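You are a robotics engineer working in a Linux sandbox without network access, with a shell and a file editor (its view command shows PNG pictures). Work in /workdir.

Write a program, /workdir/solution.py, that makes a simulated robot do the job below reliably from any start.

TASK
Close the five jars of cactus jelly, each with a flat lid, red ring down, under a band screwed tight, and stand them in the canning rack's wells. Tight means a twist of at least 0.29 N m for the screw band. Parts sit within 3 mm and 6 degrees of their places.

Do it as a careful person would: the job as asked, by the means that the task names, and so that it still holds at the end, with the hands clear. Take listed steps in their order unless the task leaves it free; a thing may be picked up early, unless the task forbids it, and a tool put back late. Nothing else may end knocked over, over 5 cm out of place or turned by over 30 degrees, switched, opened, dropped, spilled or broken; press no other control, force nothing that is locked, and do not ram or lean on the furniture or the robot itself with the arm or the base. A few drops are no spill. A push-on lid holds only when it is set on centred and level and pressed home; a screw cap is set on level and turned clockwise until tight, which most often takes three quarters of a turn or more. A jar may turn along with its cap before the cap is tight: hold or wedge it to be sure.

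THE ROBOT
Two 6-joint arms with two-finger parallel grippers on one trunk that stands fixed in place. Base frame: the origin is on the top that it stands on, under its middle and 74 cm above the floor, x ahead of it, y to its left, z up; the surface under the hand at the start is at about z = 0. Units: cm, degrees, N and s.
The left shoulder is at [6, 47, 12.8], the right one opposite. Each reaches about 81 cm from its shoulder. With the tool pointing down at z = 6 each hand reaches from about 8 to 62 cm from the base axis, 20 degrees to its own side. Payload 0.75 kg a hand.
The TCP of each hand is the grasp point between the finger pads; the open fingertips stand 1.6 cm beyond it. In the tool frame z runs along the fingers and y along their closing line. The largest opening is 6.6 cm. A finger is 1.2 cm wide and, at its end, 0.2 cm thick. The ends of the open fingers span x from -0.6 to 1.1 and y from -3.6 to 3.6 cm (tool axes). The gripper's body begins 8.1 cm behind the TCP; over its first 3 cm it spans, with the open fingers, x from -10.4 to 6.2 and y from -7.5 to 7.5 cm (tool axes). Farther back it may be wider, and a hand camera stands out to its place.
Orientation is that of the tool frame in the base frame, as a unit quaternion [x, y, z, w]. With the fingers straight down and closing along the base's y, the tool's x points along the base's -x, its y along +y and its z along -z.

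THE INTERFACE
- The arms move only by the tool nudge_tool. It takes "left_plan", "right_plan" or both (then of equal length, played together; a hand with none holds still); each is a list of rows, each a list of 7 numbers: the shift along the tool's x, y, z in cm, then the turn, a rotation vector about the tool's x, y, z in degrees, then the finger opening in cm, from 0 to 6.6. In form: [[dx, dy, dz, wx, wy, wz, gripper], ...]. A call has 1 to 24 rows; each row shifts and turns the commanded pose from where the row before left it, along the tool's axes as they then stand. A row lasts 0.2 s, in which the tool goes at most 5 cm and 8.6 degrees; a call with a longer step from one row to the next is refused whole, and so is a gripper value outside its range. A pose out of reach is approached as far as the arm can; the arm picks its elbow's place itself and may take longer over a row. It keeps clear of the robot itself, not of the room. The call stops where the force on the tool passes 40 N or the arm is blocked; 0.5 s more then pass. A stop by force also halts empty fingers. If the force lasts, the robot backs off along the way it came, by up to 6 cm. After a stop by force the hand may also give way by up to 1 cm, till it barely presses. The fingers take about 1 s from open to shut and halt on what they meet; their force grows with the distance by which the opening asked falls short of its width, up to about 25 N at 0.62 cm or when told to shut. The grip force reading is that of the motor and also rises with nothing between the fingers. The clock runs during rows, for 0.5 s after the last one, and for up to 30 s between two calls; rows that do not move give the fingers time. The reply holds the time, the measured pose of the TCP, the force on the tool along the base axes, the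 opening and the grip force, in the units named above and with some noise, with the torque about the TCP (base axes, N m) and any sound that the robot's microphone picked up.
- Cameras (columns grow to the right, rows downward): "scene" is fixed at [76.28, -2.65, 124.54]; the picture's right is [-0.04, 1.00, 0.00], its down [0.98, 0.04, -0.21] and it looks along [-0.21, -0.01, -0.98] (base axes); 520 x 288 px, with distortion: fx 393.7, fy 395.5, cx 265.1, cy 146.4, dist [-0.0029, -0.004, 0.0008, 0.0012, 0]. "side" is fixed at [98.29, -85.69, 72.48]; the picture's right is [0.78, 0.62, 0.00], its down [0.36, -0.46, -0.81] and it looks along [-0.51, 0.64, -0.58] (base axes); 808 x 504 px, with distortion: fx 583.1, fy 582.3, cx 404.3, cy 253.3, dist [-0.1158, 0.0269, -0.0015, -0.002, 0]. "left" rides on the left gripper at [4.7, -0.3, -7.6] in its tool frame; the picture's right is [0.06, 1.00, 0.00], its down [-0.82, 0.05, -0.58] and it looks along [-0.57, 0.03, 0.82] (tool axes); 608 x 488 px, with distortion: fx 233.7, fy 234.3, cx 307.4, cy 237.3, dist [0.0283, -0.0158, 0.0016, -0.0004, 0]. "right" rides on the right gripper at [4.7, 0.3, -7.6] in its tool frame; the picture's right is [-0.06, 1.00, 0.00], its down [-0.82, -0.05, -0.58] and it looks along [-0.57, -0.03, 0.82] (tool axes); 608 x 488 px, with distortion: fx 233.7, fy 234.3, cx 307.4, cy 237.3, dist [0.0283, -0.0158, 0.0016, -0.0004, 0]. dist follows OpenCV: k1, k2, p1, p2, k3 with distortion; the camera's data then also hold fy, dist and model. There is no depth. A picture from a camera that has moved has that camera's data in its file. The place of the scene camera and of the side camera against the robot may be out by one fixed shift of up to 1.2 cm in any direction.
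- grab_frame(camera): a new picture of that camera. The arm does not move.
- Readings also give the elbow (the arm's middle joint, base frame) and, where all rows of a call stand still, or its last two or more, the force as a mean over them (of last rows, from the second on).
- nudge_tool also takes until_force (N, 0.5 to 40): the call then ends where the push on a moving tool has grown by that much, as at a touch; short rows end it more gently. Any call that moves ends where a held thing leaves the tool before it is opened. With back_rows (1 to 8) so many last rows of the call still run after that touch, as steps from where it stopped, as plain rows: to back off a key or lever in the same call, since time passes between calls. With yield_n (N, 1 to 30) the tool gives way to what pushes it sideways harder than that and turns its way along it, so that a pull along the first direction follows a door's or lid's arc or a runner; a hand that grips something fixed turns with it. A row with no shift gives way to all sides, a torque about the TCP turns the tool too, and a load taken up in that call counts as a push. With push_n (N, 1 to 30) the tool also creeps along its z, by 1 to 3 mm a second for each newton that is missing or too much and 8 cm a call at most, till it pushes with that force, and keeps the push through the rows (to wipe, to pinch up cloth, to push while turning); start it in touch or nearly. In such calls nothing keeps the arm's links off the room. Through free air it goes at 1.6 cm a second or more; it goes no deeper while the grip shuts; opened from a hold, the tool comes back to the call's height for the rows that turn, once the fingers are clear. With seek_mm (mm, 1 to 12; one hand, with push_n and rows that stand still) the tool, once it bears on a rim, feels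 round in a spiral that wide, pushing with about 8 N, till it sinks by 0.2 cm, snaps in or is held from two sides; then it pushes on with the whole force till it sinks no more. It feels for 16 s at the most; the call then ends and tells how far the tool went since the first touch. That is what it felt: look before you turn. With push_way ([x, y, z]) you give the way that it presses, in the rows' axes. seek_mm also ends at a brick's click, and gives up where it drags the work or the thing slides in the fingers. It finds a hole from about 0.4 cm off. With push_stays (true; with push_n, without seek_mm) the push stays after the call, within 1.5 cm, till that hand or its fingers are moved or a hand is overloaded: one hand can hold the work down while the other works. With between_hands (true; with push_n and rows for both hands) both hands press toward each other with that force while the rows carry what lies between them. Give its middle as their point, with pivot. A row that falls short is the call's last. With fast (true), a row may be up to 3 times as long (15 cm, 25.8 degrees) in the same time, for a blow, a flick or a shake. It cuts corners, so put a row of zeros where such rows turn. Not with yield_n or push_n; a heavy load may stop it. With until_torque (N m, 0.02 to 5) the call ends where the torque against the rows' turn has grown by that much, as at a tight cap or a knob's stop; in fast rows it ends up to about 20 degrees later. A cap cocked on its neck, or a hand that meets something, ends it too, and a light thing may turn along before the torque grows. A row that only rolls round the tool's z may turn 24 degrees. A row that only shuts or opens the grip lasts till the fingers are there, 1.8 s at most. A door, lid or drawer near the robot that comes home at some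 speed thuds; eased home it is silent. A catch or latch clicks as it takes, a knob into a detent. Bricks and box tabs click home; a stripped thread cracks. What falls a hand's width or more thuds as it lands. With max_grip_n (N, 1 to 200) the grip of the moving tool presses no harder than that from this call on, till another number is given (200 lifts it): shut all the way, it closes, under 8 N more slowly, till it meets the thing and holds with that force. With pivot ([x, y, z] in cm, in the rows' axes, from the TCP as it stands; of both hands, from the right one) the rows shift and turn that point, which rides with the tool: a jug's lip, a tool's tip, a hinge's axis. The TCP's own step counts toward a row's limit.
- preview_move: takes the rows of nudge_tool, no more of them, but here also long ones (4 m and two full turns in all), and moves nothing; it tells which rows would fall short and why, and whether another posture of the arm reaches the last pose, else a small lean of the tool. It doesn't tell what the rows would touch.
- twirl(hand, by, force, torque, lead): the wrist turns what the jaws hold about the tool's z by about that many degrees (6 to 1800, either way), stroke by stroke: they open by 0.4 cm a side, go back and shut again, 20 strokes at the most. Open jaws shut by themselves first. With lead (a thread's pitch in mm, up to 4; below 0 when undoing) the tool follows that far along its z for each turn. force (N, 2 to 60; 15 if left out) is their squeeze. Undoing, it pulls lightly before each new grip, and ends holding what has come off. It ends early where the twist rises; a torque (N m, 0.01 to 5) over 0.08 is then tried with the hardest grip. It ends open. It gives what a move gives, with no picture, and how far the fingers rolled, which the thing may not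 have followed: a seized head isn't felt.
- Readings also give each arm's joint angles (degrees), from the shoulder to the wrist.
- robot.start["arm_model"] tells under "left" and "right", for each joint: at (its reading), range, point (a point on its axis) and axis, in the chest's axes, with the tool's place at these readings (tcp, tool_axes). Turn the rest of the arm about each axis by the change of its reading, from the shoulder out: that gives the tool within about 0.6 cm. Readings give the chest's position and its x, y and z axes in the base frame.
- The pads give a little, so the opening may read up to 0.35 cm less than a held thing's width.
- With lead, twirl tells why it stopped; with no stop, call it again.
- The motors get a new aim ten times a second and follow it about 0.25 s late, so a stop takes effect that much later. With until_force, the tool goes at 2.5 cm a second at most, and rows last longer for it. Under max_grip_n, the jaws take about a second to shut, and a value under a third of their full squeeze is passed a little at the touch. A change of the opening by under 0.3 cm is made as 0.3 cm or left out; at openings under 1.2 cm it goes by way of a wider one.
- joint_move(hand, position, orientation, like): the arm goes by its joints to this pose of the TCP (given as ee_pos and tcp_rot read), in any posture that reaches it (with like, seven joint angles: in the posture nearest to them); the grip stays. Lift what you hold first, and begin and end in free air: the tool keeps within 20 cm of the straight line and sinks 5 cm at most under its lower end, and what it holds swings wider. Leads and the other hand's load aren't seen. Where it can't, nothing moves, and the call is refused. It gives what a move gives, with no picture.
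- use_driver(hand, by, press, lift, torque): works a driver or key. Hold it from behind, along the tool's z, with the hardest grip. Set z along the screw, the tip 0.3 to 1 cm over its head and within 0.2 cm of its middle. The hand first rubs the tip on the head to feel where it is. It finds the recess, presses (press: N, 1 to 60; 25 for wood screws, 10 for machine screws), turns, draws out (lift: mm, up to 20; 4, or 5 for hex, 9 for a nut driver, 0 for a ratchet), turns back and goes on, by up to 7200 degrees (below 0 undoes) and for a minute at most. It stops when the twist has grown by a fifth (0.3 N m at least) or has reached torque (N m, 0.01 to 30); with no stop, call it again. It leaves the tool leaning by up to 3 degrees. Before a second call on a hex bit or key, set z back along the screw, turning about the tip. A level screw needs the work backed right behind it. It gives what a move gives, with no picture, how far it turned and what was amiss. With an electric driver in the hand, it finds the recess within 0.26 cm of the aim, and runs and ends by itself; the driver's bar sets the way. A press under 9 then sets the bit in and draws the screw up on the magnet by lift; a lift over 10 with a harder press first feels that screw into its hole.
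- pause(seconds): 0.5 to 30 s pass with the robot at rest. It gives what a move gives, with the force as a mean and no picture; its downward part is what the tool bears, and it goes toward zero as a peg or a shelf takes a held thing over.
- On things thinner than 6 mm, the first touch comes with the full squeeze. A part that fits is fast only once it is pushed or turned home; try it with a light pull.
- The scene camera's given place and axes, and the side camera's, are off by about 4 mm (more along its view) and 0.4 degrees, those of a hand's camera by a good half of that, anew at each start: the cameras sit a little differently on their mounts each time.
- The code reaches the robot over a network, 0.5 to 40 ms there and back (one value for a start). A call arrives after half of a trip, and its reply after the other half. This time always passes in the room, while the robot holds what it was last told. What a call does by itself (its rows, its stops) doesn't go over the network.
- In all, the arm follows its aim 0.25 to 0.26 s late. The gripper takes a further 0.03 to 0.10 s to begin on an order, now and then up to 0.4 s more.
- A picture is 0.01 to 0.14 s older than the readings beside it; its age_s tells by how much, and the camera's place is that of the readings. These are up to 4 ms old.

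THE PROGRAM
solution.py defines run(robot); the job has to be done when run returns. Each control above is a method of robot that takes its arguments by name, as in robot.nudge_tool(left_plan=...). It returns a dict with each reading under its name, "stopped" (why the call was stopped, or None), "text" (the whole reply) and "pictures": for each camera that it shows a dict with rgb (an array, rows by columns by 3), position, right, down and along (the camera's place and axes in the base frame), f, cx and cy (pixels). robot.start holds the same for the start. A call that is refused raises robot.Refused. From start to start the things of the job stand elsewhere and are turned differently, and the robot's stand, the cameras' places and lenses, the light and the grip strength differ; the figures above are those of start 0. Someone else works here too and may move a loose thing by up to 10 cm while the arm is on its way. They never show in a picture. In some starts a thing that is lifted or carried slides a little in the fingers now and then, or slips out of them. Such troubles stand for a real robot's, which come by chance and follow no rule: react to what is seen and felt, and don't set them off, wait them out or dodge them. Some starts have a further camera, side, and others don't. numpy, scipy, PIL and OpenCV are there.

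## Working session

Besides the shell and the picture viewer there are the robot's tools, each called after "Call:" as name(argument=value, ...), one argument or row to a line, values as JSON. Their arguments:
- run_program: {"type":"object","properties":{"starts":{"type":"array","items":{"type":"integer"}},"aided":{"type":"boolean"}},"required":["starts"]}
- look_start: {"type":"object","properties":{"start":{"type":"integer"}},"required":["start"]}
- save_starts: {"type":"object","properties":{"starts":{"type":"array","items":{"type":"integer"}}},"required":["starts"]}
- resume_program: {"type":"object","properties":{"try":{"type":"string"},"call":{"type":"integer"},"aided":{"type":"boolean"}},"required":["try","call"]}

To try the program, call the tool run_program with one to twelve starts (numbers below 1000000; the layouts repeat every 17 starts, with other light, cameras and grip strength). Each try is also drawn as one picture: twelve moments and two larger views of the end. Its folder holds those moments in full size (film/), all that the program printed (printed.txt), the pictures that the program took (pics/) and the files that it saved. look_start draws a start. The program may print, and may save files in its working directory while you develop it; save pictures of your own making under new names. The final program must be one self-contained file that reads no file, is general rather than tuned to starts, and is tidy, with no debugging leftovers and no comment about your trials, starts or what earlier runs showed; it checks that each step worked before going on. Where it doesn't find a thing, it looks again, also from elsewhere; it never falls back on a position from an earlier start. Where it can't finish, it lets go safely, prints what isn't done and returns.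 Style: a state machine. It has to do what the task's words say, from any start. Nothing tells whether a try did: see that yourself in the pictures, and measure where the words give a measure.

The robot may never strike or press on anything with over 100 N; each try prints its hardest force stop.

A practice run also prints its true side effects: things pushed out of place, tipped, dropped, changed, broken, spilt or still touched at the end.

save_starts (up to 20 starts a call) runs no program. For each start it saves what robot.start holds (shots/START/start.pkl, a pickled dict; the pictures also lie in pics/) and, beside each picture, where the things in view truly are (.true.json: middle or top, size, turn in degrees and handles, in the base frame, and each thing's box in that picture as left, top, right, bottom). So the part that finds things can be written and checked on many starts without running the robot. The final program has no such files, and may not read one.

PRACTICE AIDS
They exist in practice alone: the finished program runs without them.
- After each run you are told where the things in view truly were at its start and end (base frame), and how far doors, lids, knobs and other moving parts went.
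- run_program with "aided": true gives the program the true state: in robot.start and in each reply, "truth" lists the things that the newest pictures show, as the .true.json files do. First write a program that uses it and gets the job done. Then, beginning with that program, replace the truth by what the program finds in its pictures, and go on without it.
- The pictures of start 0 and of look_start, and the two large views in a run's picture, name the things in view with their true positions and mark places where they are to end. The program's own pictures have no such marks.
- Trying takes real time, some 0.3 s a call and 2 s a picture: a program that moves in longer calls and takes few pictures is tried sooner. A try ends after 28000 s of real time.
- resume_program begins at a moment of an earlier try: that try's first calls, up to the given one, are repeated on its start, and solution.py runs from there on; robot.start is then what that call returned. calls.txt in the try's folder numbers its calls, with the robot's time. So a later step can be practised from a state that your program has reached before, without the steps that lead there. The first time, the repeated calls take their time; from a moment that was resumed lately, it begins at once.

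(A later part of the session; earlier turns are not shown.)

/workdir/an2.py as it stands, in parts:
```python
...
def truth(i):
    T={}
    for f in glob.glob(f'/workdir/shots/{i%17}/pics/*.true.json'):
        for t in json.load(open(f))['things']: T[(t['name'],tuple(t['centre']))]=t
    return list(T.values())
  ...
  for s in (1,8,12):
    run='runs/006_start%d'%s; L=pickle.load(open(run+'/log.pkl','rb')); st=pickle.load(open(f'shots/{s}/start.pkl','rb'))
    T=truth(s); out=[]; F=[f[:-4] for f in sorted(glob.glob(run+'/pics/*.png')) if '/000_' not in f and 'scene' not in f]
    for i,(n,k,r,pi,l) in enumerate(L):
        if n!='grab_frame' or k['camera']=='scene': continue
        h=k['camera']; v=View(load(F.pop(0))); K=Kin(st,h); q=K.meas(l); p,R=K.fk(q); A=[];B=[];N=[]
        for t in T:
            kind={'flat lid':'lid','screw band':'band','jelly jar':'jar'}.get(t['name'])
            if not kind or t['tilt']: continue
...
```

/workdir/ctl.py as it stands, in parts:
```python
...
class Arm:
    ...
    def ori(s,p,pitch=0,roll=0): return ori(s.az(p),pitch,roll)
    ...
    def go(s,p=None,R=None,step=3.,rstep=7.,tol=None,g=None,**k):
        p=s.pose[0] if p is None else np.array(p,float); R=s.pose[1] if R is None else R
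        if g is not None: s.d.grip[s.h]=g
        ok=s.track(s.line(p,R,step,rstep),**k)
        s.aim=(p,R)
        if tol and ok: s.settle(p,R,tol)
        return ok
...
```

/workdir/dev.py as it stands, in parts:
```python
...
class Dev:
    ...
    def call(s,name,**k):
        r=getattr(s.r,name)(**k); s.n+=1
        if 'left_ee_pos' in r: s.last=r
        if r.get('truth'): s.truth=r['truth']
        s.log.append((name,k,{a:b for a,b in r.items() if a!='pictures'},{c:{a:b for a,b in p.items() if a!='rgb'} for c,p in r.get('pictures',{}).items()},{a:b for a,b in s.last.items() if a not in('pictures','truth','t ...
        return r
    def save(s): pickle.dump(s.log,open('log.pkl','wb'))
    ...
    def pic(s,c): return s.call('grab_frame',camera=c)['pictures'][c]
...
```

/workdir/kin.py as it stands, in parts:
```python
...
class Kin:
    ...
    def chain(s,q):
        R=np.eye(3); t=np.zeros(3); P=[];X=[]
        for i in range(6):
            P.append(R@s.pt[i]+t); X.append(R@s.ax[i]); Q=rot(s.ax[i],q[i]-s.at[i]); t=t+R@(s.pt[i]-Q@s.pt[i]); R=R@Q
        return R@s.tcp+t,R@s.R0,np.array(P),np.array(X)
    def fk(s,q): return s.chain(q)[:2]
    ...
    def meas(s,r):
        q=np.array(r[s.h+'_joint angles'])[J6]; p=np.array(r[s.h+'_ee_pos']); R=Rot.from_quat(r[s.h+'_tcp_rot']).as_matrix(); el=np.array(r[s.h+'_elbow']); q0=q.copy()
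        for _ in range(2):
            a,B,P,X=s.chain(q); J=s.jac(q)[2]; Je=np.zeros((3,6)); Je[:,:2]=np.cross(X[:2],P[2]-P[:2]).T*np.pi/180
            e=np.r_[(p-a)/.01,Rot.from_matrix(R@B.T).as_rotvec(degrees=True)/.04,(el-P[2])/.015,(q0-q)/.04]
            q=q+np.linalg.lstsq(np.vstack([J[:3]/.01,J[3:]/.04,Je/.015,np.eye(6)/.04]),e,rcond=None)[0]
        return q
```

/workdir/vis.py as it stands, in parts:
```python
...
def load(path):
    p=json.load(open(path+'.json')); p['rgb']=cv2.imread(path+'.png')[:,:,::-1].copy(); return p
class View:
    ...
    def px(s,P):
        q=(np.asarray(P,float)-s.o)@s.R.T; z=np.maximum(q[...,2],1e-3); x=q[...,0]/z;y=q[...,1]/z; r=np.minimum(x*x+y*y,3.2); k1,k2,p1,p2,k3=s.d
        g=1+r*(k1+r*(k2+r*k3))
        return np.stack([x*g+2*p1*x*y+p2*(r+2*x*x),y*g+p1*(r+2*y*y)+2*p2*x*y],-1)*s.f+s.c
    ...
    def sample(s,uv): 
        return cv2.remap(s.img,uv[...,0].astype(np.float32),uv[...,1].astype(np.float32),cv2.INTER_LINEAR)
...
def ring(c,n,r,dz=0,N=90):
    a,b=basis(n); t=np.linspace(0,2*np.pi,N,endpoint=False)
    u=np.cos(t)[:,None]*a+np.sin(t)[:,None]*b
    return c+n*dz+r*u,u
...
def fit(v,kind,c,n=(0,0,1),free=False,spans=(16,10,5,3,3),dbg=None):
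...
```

View /workdir/w/a.png

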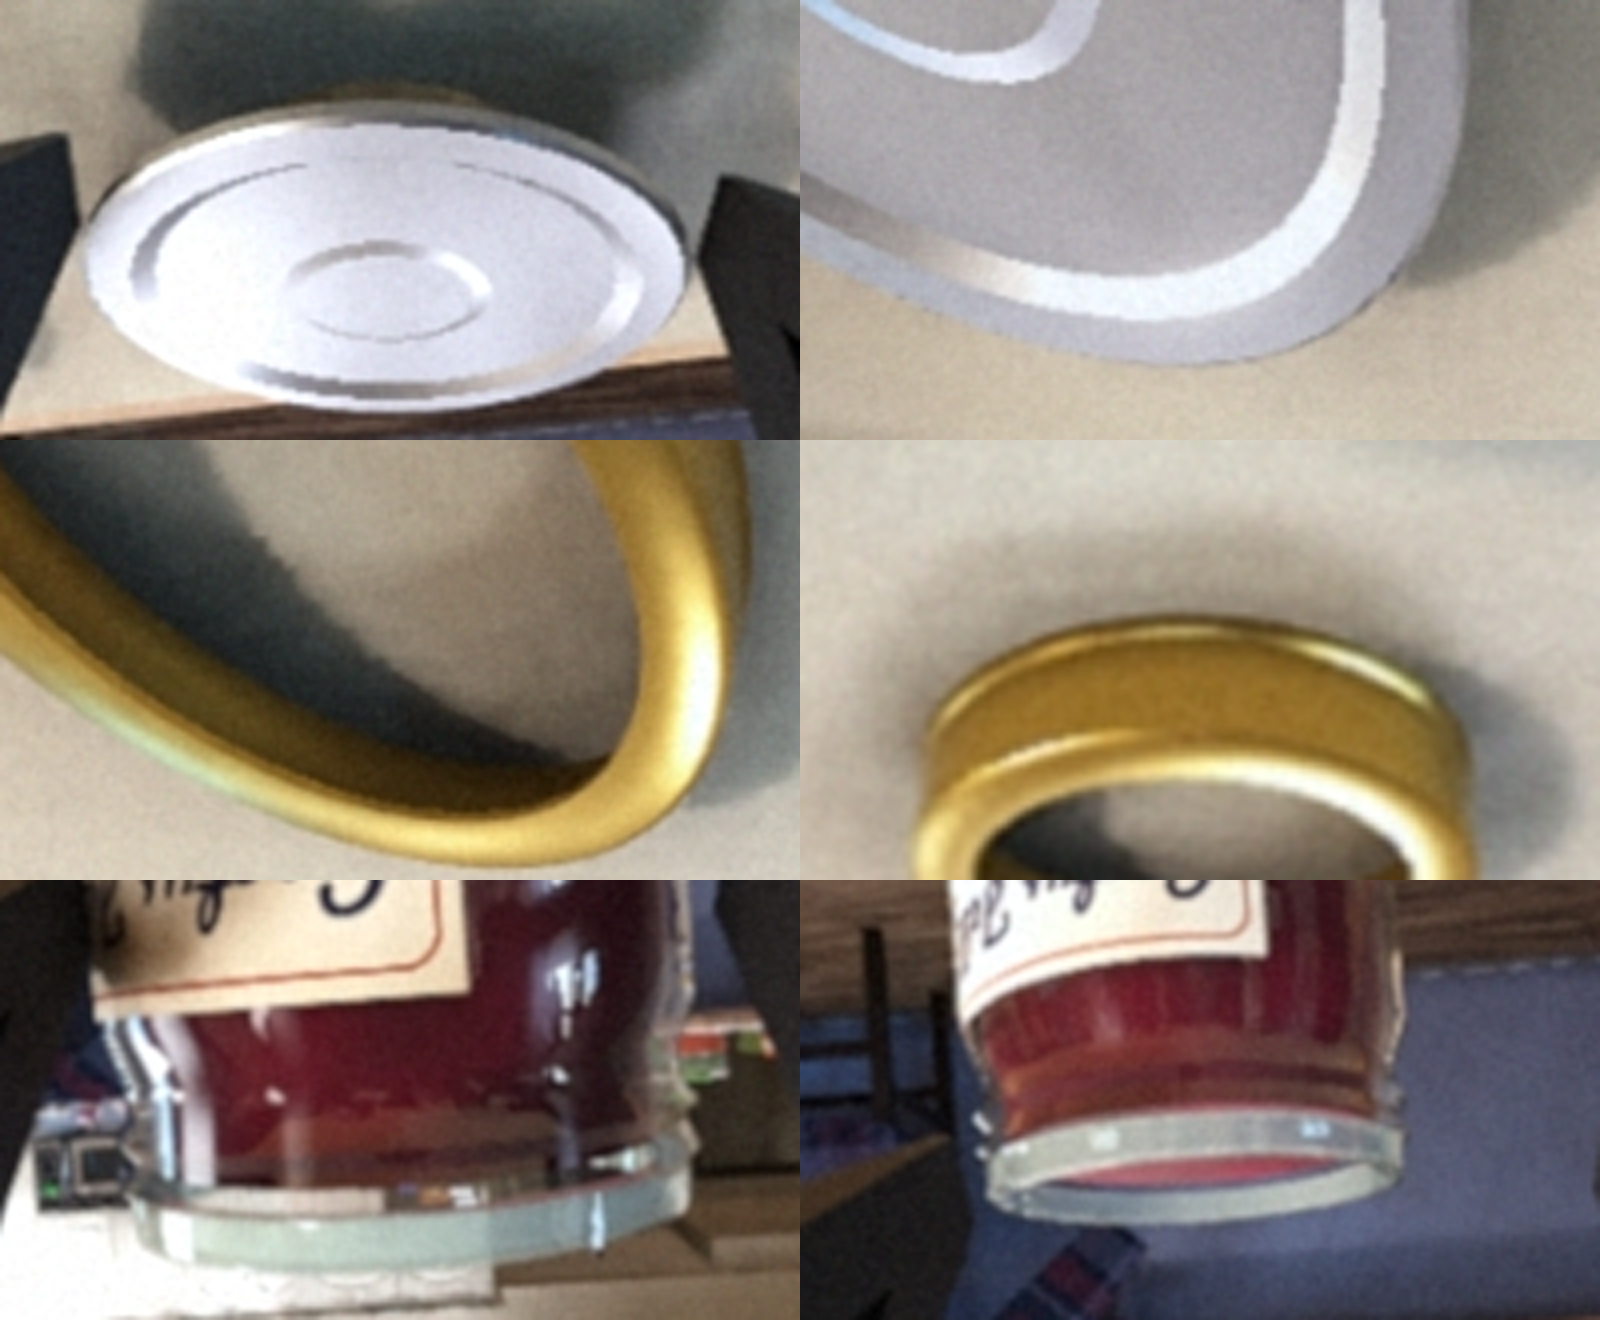

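```bash
cd /workdir; cat > an3.py <<'EOF'
import pickle,sys
from kin import *
from scipy.optimize import least_squares
np.set_printoptions(precision=2,suppress=True,linewidth=170,formatter={'float':lambda x:'%6.2f'%x})
ALL=pickle.load(open('w/cal.pkl','rb'))
def U(w): return Rot.from_rotvec(w,degrees=True).as_matrix()
def grav(K,q):
    p,R,P,X=K.chain(q); w=P[4]
    coms=[(P[1]+P[2])/2,(P[2]+w)/2,w+(p-w)*.5]; m=[.8,.7,.9]; first=[1,2,4]
    return np.array([sum(np.cross(c-P[j],[0,0,-9.81*mm/100])@X[j] for c,mm,f in zip(coms,m,first) if f>=j or j==3 and f==4 ) for j in range(6)])
def truepose(K,q,x):
    g=grav(K,q); dq=x[:6].copy(); dq[[1,2,4]]+=x[15:18]*g[[1,2,4]]
    p,R=K.fk(q+dq); return p+R@x[6:9]+x[12:15],R@U(x[9:12])
SIG=np.r_[[3]*6,[1]*3,[1]*3,[1]*3,[.3]*3]
if __name__=='__main__':
  X={}
  for s,out in ALL.items():
    st=pickle.load(open(f'shots/{s}/start.pkl','rb'))
    for h in ('left','right'):
        K=Kin(st,h); D=[o for o in out if o[0]==h and len(o[6])]
        def res(x):
            r=[]
            for _,q,p,R,o,Rc,A,B,N in D:
                pt,Rt=truepose(K,q,x); Q=Rt@R.T
                e=(A-pt)@Q+p-B; dist=np.linalg.norm(B-o,axis=1)[:,None]; Dn=(B-o)/dist; al=np.sum(e*Dn,1)
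                r+=[((e-al[:,None]*Dn)/.05).ravel(),al/dist[:,0]/.015,(N@Q.T)[:,:2].ravel()/.03]
            return np.concatenate(r+[x/SIG])
        f=least_squares(res,np.zeros(18),loss='cauchy'); x=f.x; X[s,h]=x
        print(s,h[0],sum(len(o[6]) for o in D),'dq',x[:6],'tool',x[6:12],'base',x[12:15],'g',x[15:],'med %.2f'%np.median(abs(f.fun)))
  pickle.dump(X,open('w/calx.pkl','wb'))
EOF
python3 an3.py
```

```text
1 l 38 dq [  0.82   0.98  -0.34  -2.96  -2.29  -0.47] tool [  0.11   0.34  -0.22   0.32   0.13   0.05] base [ -0.98  -0.35   0.29] g [ -0.06   0.06   0.10] med 0.70
1 r 18 dq [  0.55   0.00   0.44  -1.22   1.07  -0.90] tool [  0.20   0.10  -0.48  -0.45  -0.03  -0.09] base [  0.50  -0.18   0.39] g [  0.06  -0.05  -0.01] med 0.30
8 l 54 dq [ -0.57   0.36   0.24   2.09  -1.34  -0.09] tool [ -0.10   0.21   0.15   0.01  -0.22   0.01] base [ -0.19   0.40   0.31] g [ -0.02  -0.02   0.04] med 0.72
8 r 13 dq [  1.39   0.29   0.18  -4.99  -1.34  -1.80] tool [  0.24   0.02  -0.53  -0.04  -0.54  -0.15] base [ -0.55   0.58  -0.09] g [ -0.02  -0.05  -0.01] med 0.17
12 l 45 dq [ -0.93   1.63   0.54   2.71  -3.08   0.01] tool [ -0.19  -0.05  -0.19  -0.12  -0.18  -0.00] base [ -0.83   0.06   1.01] g [ -0.07  -0.09  -0.41] med 0.81
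12 r 22 dq [ -0.09   0.51  -0.86   0.66   1.81  -1.54] tool [ -0.01   0.12   0.14  -0.04  -0.01  -0.14] base [  0.25  -0.31   0.10] g [ -0.05   0.05  -0.04] med 0.23
```

```bash
cd /workdir; cat > an4.py <<'EOF'
from an2 import *
import an3
X=pickle.load(open('w/calx.pkl','rb'))
def views(runs=(1,8,12)):
  for s in runs:
    run='runs/006_start%d'%s; L=pickle.load(open(run+'/log.pkl','rb')); st=pickle.load(open(f'shots/{s}/start.pkl','rb'))
    F=[f[:-4] for f in sorted(glob.glob(run+'/pics/*.png')) if '/000_' not in f and 'scene' not in f]
    for i,(n,k,r,pi,l) in enumerate(L):
        if n!='grab_frame' or k['camera']=='scene': continue
        h=k['camera']; v=View(load(F.pop(0))); K=Kin(st,h); q=K.meas(l); p,R=K.fk(q); pt,Rt=an3.truepose(K,q,X[s,h]); Q=Rt@R.T
        yield s,h,v,K,q,p,R,pt,Q
if __name__=='__main__':
  rs=np.arange(.6,4.0,.02); M={}
  for s,h,v,K,q,p,R,pt,Q in views():
    v.o=pt+Q@(v.o-p); v.R=v.R@Q.T
    gx=cv2.Scharr(v.img,-1,1,0)/32; gy=cv2.Scharr(v.img,-1,0,1)/32
    for t in truth(s):
        kind={'flat lid':'lid','screw band':'band','jelly jar':'jar'}.get(t['name'])
        if not kind or t['tilt']: continue
        c=np.array([*t['centre'][:2],{'lid':2.6,'band':2.65,'jar':10.6}[kind]]); u=v.px(ring(c,np.array([0,0,1.]),4)[0])
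        if u[:,0].min()<5 or u[:,0].max()>600 or u[:,1].min()<5 or u[:,1].max()>480 or np.linalg.norm(c-v.o)>27: continue
        if (v.sample(u[None])[0].max(1)<50).mean()>.1: continue
        o=fit(v,kind,c,spans=(4,3,2))
        if np.linalg.norm(o[0]-c)>.7: continue
        c=(c+o[0])/2 if 0 else c+(o[0]-c)-np.dot(o[0]-c,c-v.o)*(c-v.o)/np.sum((c-v.o)**2)
        zs=np.arange(.4,-2.0,-.02); a=np.linspace(0,2*np.pi,72,endpoint=False); u=np.c_[np.cos(a),np.sin(a),0*a]
        P=c+rs[None,:,None,None]*u+zs[:,None,None,None]*np.array([0,0,1.]); uv=v.px(P); tg=np.roll(uv,-1,2)-np.roll(uv,1,2); tg/=np.linalg.norm(tg,axis=-1,keepdims=True)
        f=lambda im:cv2.remap(im,uv[...,0].reshape(-1,72).astype(np.float32),uv[...,1].reshape(-1,72).astype(np.float32),cv2.INTER_LINEAR).reshape(*uv.shape[:3],3)
        g=np.sqrt(np.linalg.norm(f(gx)*tg[...,1:]-f(gy)*tg[...,:1],axis=-1)); face=u@(v.o-c)/np.linalg.norm((v.o-c)[:2])
        for side,m in (('near',face>.3),('far',face<-.3),('side',abs(face)<=.3)):
            M.setdefault((kind,side),[]).append(g[:,:,m].mean(2))
  rows=[]
  for kind in ('lid','band','jar'):
    row=[]
    for side in ('near','side','far'):
        m=np.mean(M[kind,side],0); m=(m-m.min())/(m.max()-m.min()); im=cv2.applyColorMap(cv2.resize((m*255).astype(np.uint8),None,fx=3,fy=3),cv2.COLORMAP_TURBO)
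        for r in np.arange(1,4,.5): im[::6,int((r-.6)*150)+1]=255
        for z in np.arange(0,-2,-.5): im[int((.4-z)*150)+1,::6]=255
        cv2.putText(im,'%s %s %d'%(kind,side,len(M[kind,side])),(3,14),0,.5,(255,255,255)); row.append(im)
    rows.append(np.hstack(row))
  cv2.imwrite('w/a.png',np.vstack(rows))
EOF
python3 an4.py 2>&1 | tail -3
```

```text
(no output)
```

View /workdir/w/a.png

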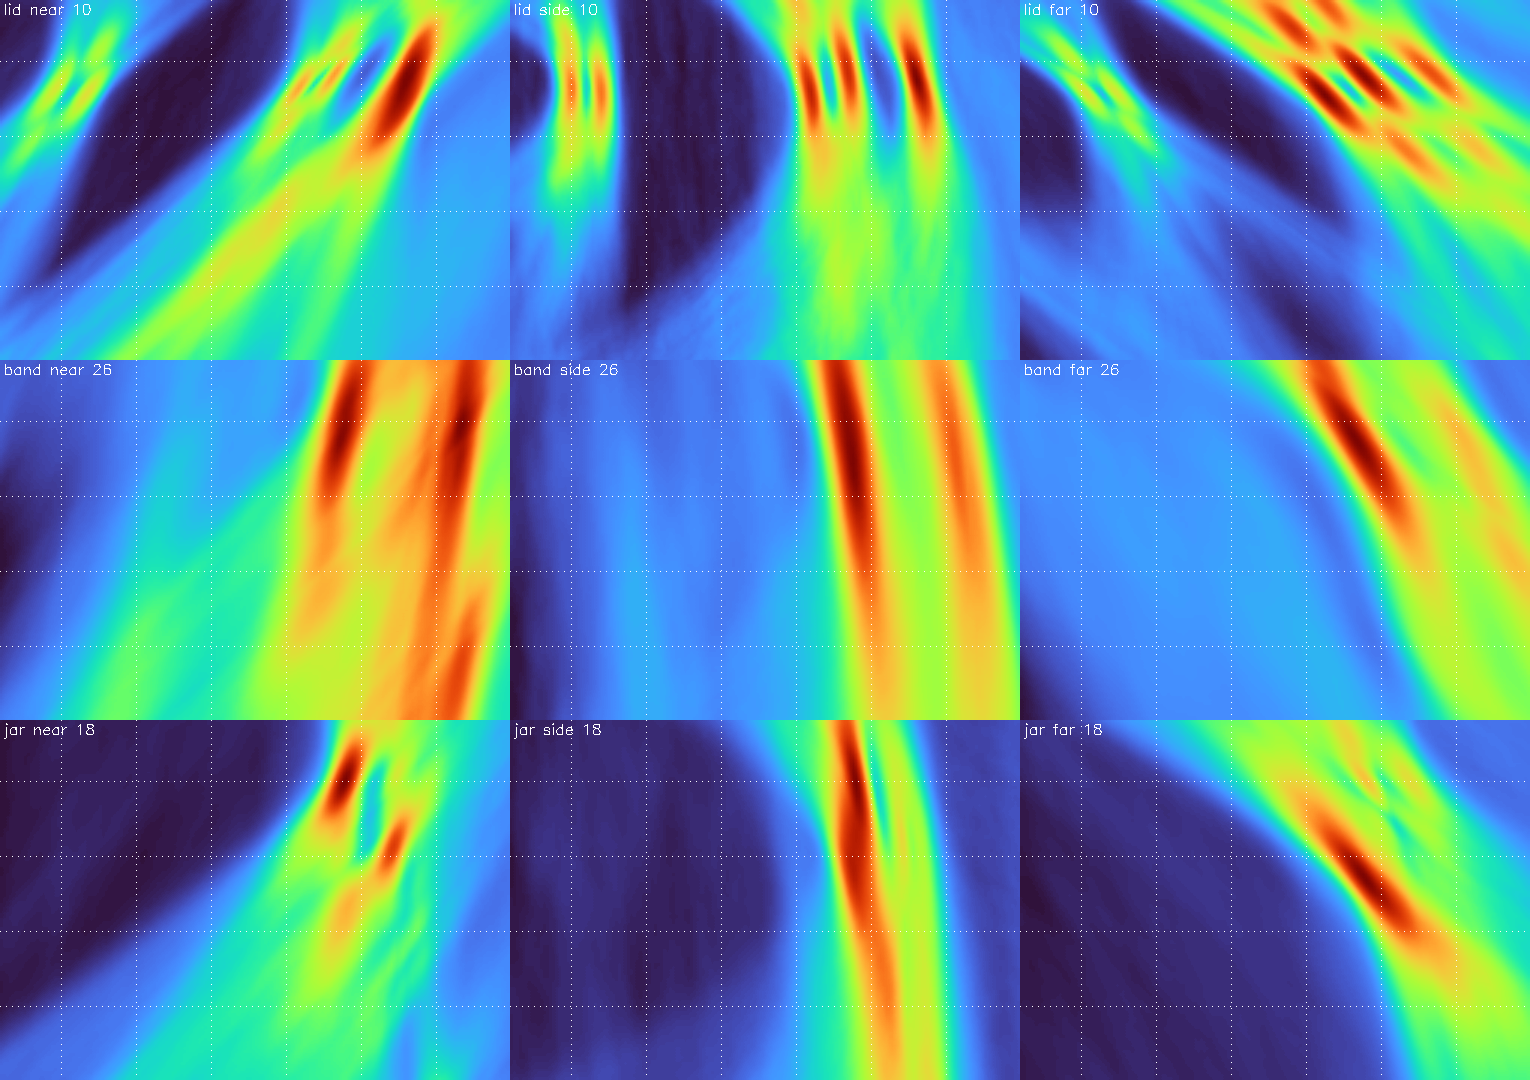

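```bash
cd /workdir; cat > solution.py <<'EOF'
import sys; sys.path.insert(0,'/workdir')
from ctl import *
def run(robot):
    d=Dev(robot); L=Arm(d,'left'); A=Arm(d,'right')
    L.go([30,40,22],L.ori([30,40])); A.go([30,-40,24],A.ori([30,-40])); 
    L.go([24,36,10],L.ori([24,36])); A.go([22,-34,14],A.ori([22,-34])); 
    for g in (6.6,5,3.5,2,1.3):
        d.call('nudge_tool',left_plan=[[0,0,0,0,0,0,g]]*4,right_plan=[[0,0,0,0,0,0,g]]*4); d.pic('left'); d.pic('right')
    d.save()
EOF
```

```text
(no output)
```

Call:
run_program(
  starts=[2],
)

```text
start 2: the program ran to its end; ended at 16 s after 19 calls; force stops 0; side effects: none; picture: runs/008_start2/film.png
truly, at the start (base frame, cm): canning rack middle [55.5, -9.0, 1.9], turned 93.0 degrees; jelly jar middle [68.1, -48.8, 5.8], turned -105.0 degrees; flat lid middle [65.7, 12.2, 2.4], turned 93.0 degrees; jelly jar middle [58.4, -34.9, 5.8], turned 167.0 degrees; flat lid middle [65.2, 22.6, 2.4], turned 93.0 degrees; jelly jar middle [40.2, -53.3, 5.8], turned 61.0 degrees; flat lid middle [64.7, 33.0, 2.4], turned 93.0 degrees; jelly jar middle [39.1, -41.6, 5.8], turned -70.0 degrees; flat lid middle [64.2, 43.4, 2.4], turned 93.0 degrees; jelly jar middle [46.8, -31.1, 5.8], turned -178.0 degrees; flat lid middle [54.5, 16.9, 2.4], turned 93.0 degrees; screw band middle [43.7, 11.2, 1.8], turned 93.0 degrees; screw band middle [43.0, 26.4, 1.8], turned 92.0 degrees; screw band middle [52.9, 26.4, 1.8], turned -67.0 degrees; screw band middle [39.0, 43.7, 1.8], turned -158.0 degrees; screw band middle [53.5, 37.7, 1.8], turned 93.0 degrees
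truly, at the end (base frame, cm): canning rack middle [55.5, -9.0, 1.9], turned 93.0 degrees; jelly jar middle [68.1, -48.8, 5.8], turned -105.0 degrees; flat lid middle [65.7, 12.2, 2.4], turned 93.0 degrees; jelly jar middle [58.4, -34.9, 5.8], turned 167.0 degrees; flat lid middle [65.2, 22.6, 2.4], turned 93.0 degrees; jelly jar middle [40.2, -53.3, 5.8], turned 61.0 degrees; flat lid middle [64.7, 33.0, 2.4], turned 93.0 degrees; jelly jar middle [39.1, -41.6, 5.8], turned -70.0 degrees; flat lid middle [64.2, 43.4, 2.4], turned 93.0 degrees; jelly jar middle [46.8, -31.1, 5.8], turned -178.0 degrees; flat lid middle [54.5, 16.9, 2.4], turned 93.0 degrees; screw band middle [43.7, 11.2, 1.8], turned 93.0 degrees; screw band middle [43.0, 26.4, 1.8], turned 92.0 degrees; screw band middle [52.9, 26.4, 1.8], turned -67.0 degrees; screw band middle [39.0, 43.7, 1.8], turned -158.0 degrees; screw band middle [53.5, 37.7, 1.8], turned 93.0 degrees
```

```bash
cd /workdir; python3 -c "
import cv2,numpy as np,glob,pickle
L=pickle.load(open(glob.glob('runs/008*/log.pkl')[0],'rb')); print([(l['left_gripper_width'],l['right_gripper_width']) for n,k,r,p,l in L if n=='grab_frame'])
F=sorted(glob.glob('runs/008*/pics/*left.png'))[1:]
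ims=[(255*(cv2.imread(f)/255)**.55).astype(np.uint8) for f in (F[0],F[2],F[4])]
for im in ims:
    im[::50,::3]=(0,255,0); im[::3,::50]=(0,255,0)
cv2.imwrite('w/a.png',np.hstack(ims))"
```

```text
[(6.61, 6.61), (6.61, 6.61), (5.02, 5.02), (5.02, 5.02), (3.5, 3.5), (3.5, 3.5), (2.01, 2.01), (2.01, 2.01), (1.29, 1.29), (1.29, 1.29)]
```

View /workdir/w/a.png

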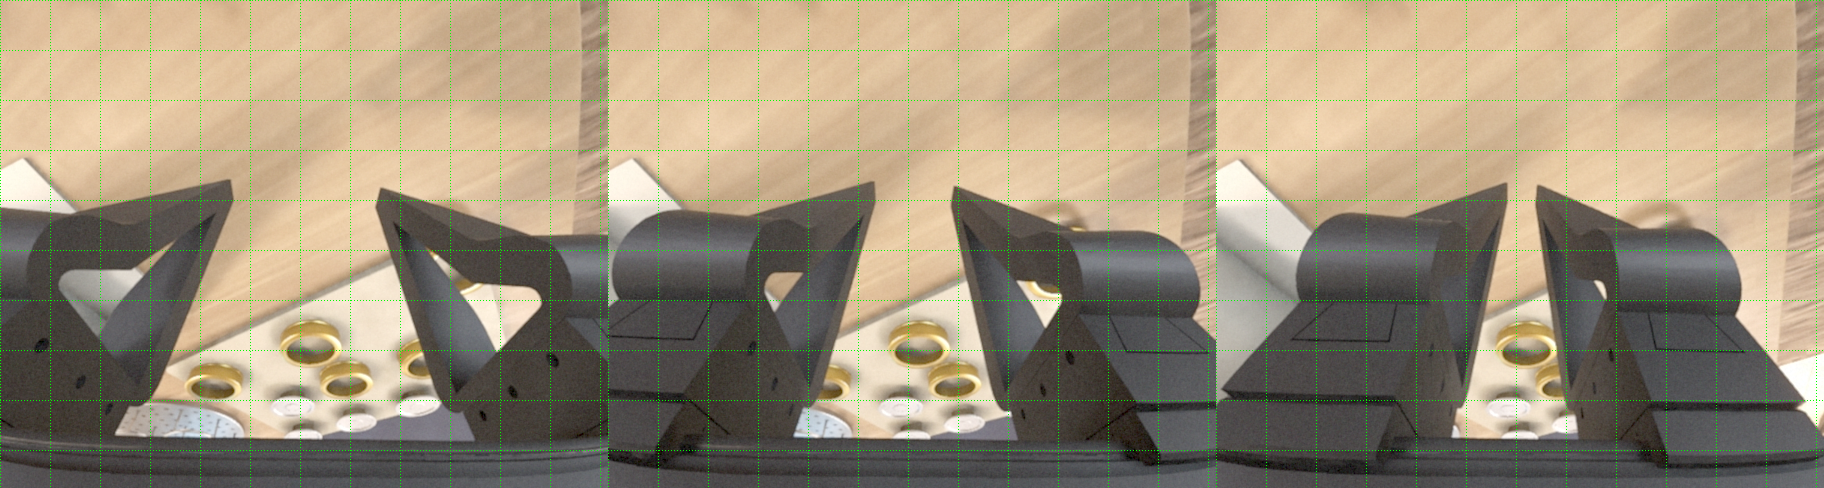

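```bash
cd /workdir; cat > an5.py <<'EOF'
import pickle,glob
from kin import *
from vis import *
np.set_printoptions(precision=3,suppress=True,linewidth=170)
D=[]
def add(pic,p,R,g,cam):
    v=View(pic); v.o=R.T@(v.o-p); v.R=v.R@R; v.o0=v.o.copy(); v.R0=v.R.copy(); D.append((v,g,cam))
nc=0
for s in range(17):
    st=pickle.load(open(f'shots/{s}/start.pkl','rb'))
    for h in ('left','right'):
        K=Kin(st,h); add(st['pictures'][h],*K.fk(K.meas(st)),st[h+'_gripper_width'],nc)
        if s==2:
            run=glob.glob('runs/008*')[0]; L=[l for n,k,r,p,l in pickle.load(open(run+'/log.pkl','rb')) if n=='grab_frame' and k['camera']==h]
            for f,l in zip(sorted(glob.glob(run+'/pics/*%s.png'%h))[1:],L): add(load(f[:-4]),*K.fk(K.meas(l)),l[h+'_gripper_width'],nc)
        if s<5: print(s,h,D[-1][0].o,D[-1][0].R[2],D[-1][0].f,D[-1][0].c)
        nc+=1
def pts(m,g):
    A=np.array([m[0],g/2+m[1],m[2]]);B=np.array([m[3],g/2+m[4],m[5]]); t=np.linspace(.12,1,10)[:,None]; u=np.linspace(.2,.8,6)[:,None]
    P=np.vstack([A+[0,m[10],0]+t*np.array([m[6],m[7],-1.5]),A+u*(B-A),B+t*np.array([m[8],m[9],-3])]); T=np.vstack([0*t+[m[6],m[7],-1.5],0*u+(A-B),0*t-[m[8],m[9],-3]])
    return np.vstack([P,P*[1,-1,1]]),np.vstack([T,-T*[1,-1,1]])
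m=np.array([.82,.05,1.6,-.17,.05,1.6,.3,.6,-.6,.2,.1]); off=np.zeros((nc,3))
for span in (12,8,5,3,2,2):
    obs=[]
    for v,g,c in D:
        v.o=v.o0+off[c]; P,T=pts(m,g); p=v.px(P); t=v.px(P+T*.01)-p; n=np.c_[t[:,1],-t[:,0]]/np.linalg.norm(t,axis=1)[:,None]
        s=np.arange(-span-1,span+1.01,.25); S=v.sample(p[:,None]+s[None,:,None]*n[:,None]).mean(2); S=cv2.GaussianBlur(S,(9,1),2); G=S[:,2:]-S[:,:-2]
        G=G*np.sign(G.sum()); i=G.argmax(1); obs.append((p+s[1:-1][i][:,None]*n,n,G.max(1)>3))
    def res(x):
        r=[]
        for (v,g,c),(q,n,ok) in zip(D,obs):
            v.o=v.o0+x[11+3*c:14+3*c]; r.append(np.sum((v.px(pts(x[:11],g)[0])-q)*n,1)[ok])
        return np.concatenate(r+[x[11:]*2,[(x[2]-x[5])*20]])
    f=least_squares(res,np.r_[m,off.ravel()],loss='soft_l1',f_scale=.5); m=f.x[:11]; off=f.x[11:].reshape(-1,3); print(m,np.median(abs(f.fun)))
print(off.std(0),off.mean(0),abs(off).max(0),off[:6].ravel())
EOF
python3 an5.py
```

```text
0 left [ 4.815 -0.19  -7.598] [-0.573  0.036  0.819] [233.7 234.3] [307.4 237.3]
0 right [ 4.791  0.159 -7.547] [-0.573 -0.033  0.819] [233.7 234.3] [307.4 237.3]
1 left [ 4.557 -0.237 -7.603] [-0.574  0.034  0.818] [233.7 234.3] [307.4 237.3]
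1 right [ 4.719  0.379 -7.523] [-0.575 -0.034  0.817] [233.7 234.3] [307.4 237.3]
2 left [ 4.636 -0.077 -7.613] [-0.572  0.033  0.82 ] [233.7 234.3] [307.4 237.3]
2 right [ 4.634  0.419 -7.523] [-0.573 -0.033  0.819] [233.7 234.3] [307.4 237.3]
3 left [ 4.526 -0.208 -7.617] [-0.574  0.034  0.818] [233.7 234.3] [307.4 237.3]
3 right [ 4.711  0.428 -7.54 ] [-0.574 -0.034  0.818] [233.7 234.3] [307.4 237.3]
4 left [ 4.616 -0.463 -7.627] [-0.574  0.035  0.818] [233.7 234.3] [307.4 237.3]
4 right [ 4.565  0.318 -7.531] [-0.574 -0.034  0.818] [233.7 234.3] [307.4 237.3]
[ 0.858  0.002  1.572 -0.116  0.009  1.566  0.334  0.549 -1.     0.278  0.256] 0.24464071333039017
[ 0.891  0.003  1.563 -0.098  0.003  1.566  0.299  0.663 -1.079  0.298  0.174] 0.2172425486143011
[ 0.883  0.004  1.563 -0.096  0.003  1.563  0.312  0.616 -1.085  0.299  0.205] 0.23663673698546084
[ 0.886  0.004  1.562 -0.094  0.003  1.563  0.308  0.628 -1.083  0.299  0.197] 0.24075860641354993
[ 0.884  0.004  1.56  -0.093  0.002  1.561  0.306  0.634 -1.088  0.3    0.207] 0.23742081332479284
[ 0.883  0.003  1.56  -0.093  0.002  1.561  0.303  0.641 -1.088  0.3    0.212] 0.2427346578946541
[0.221 0.161 0.247] [ 0.014 -0.018 -0.01 ] [0.472 0.393 0.687] [-0.112 -0.112  0.259 -0.069  0.022  0.292  0.355  0.178 -0.136  0.256  0.055 -0.39   0.274 -0.077 -0.687 -0.136 -0.34   0.175]
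```

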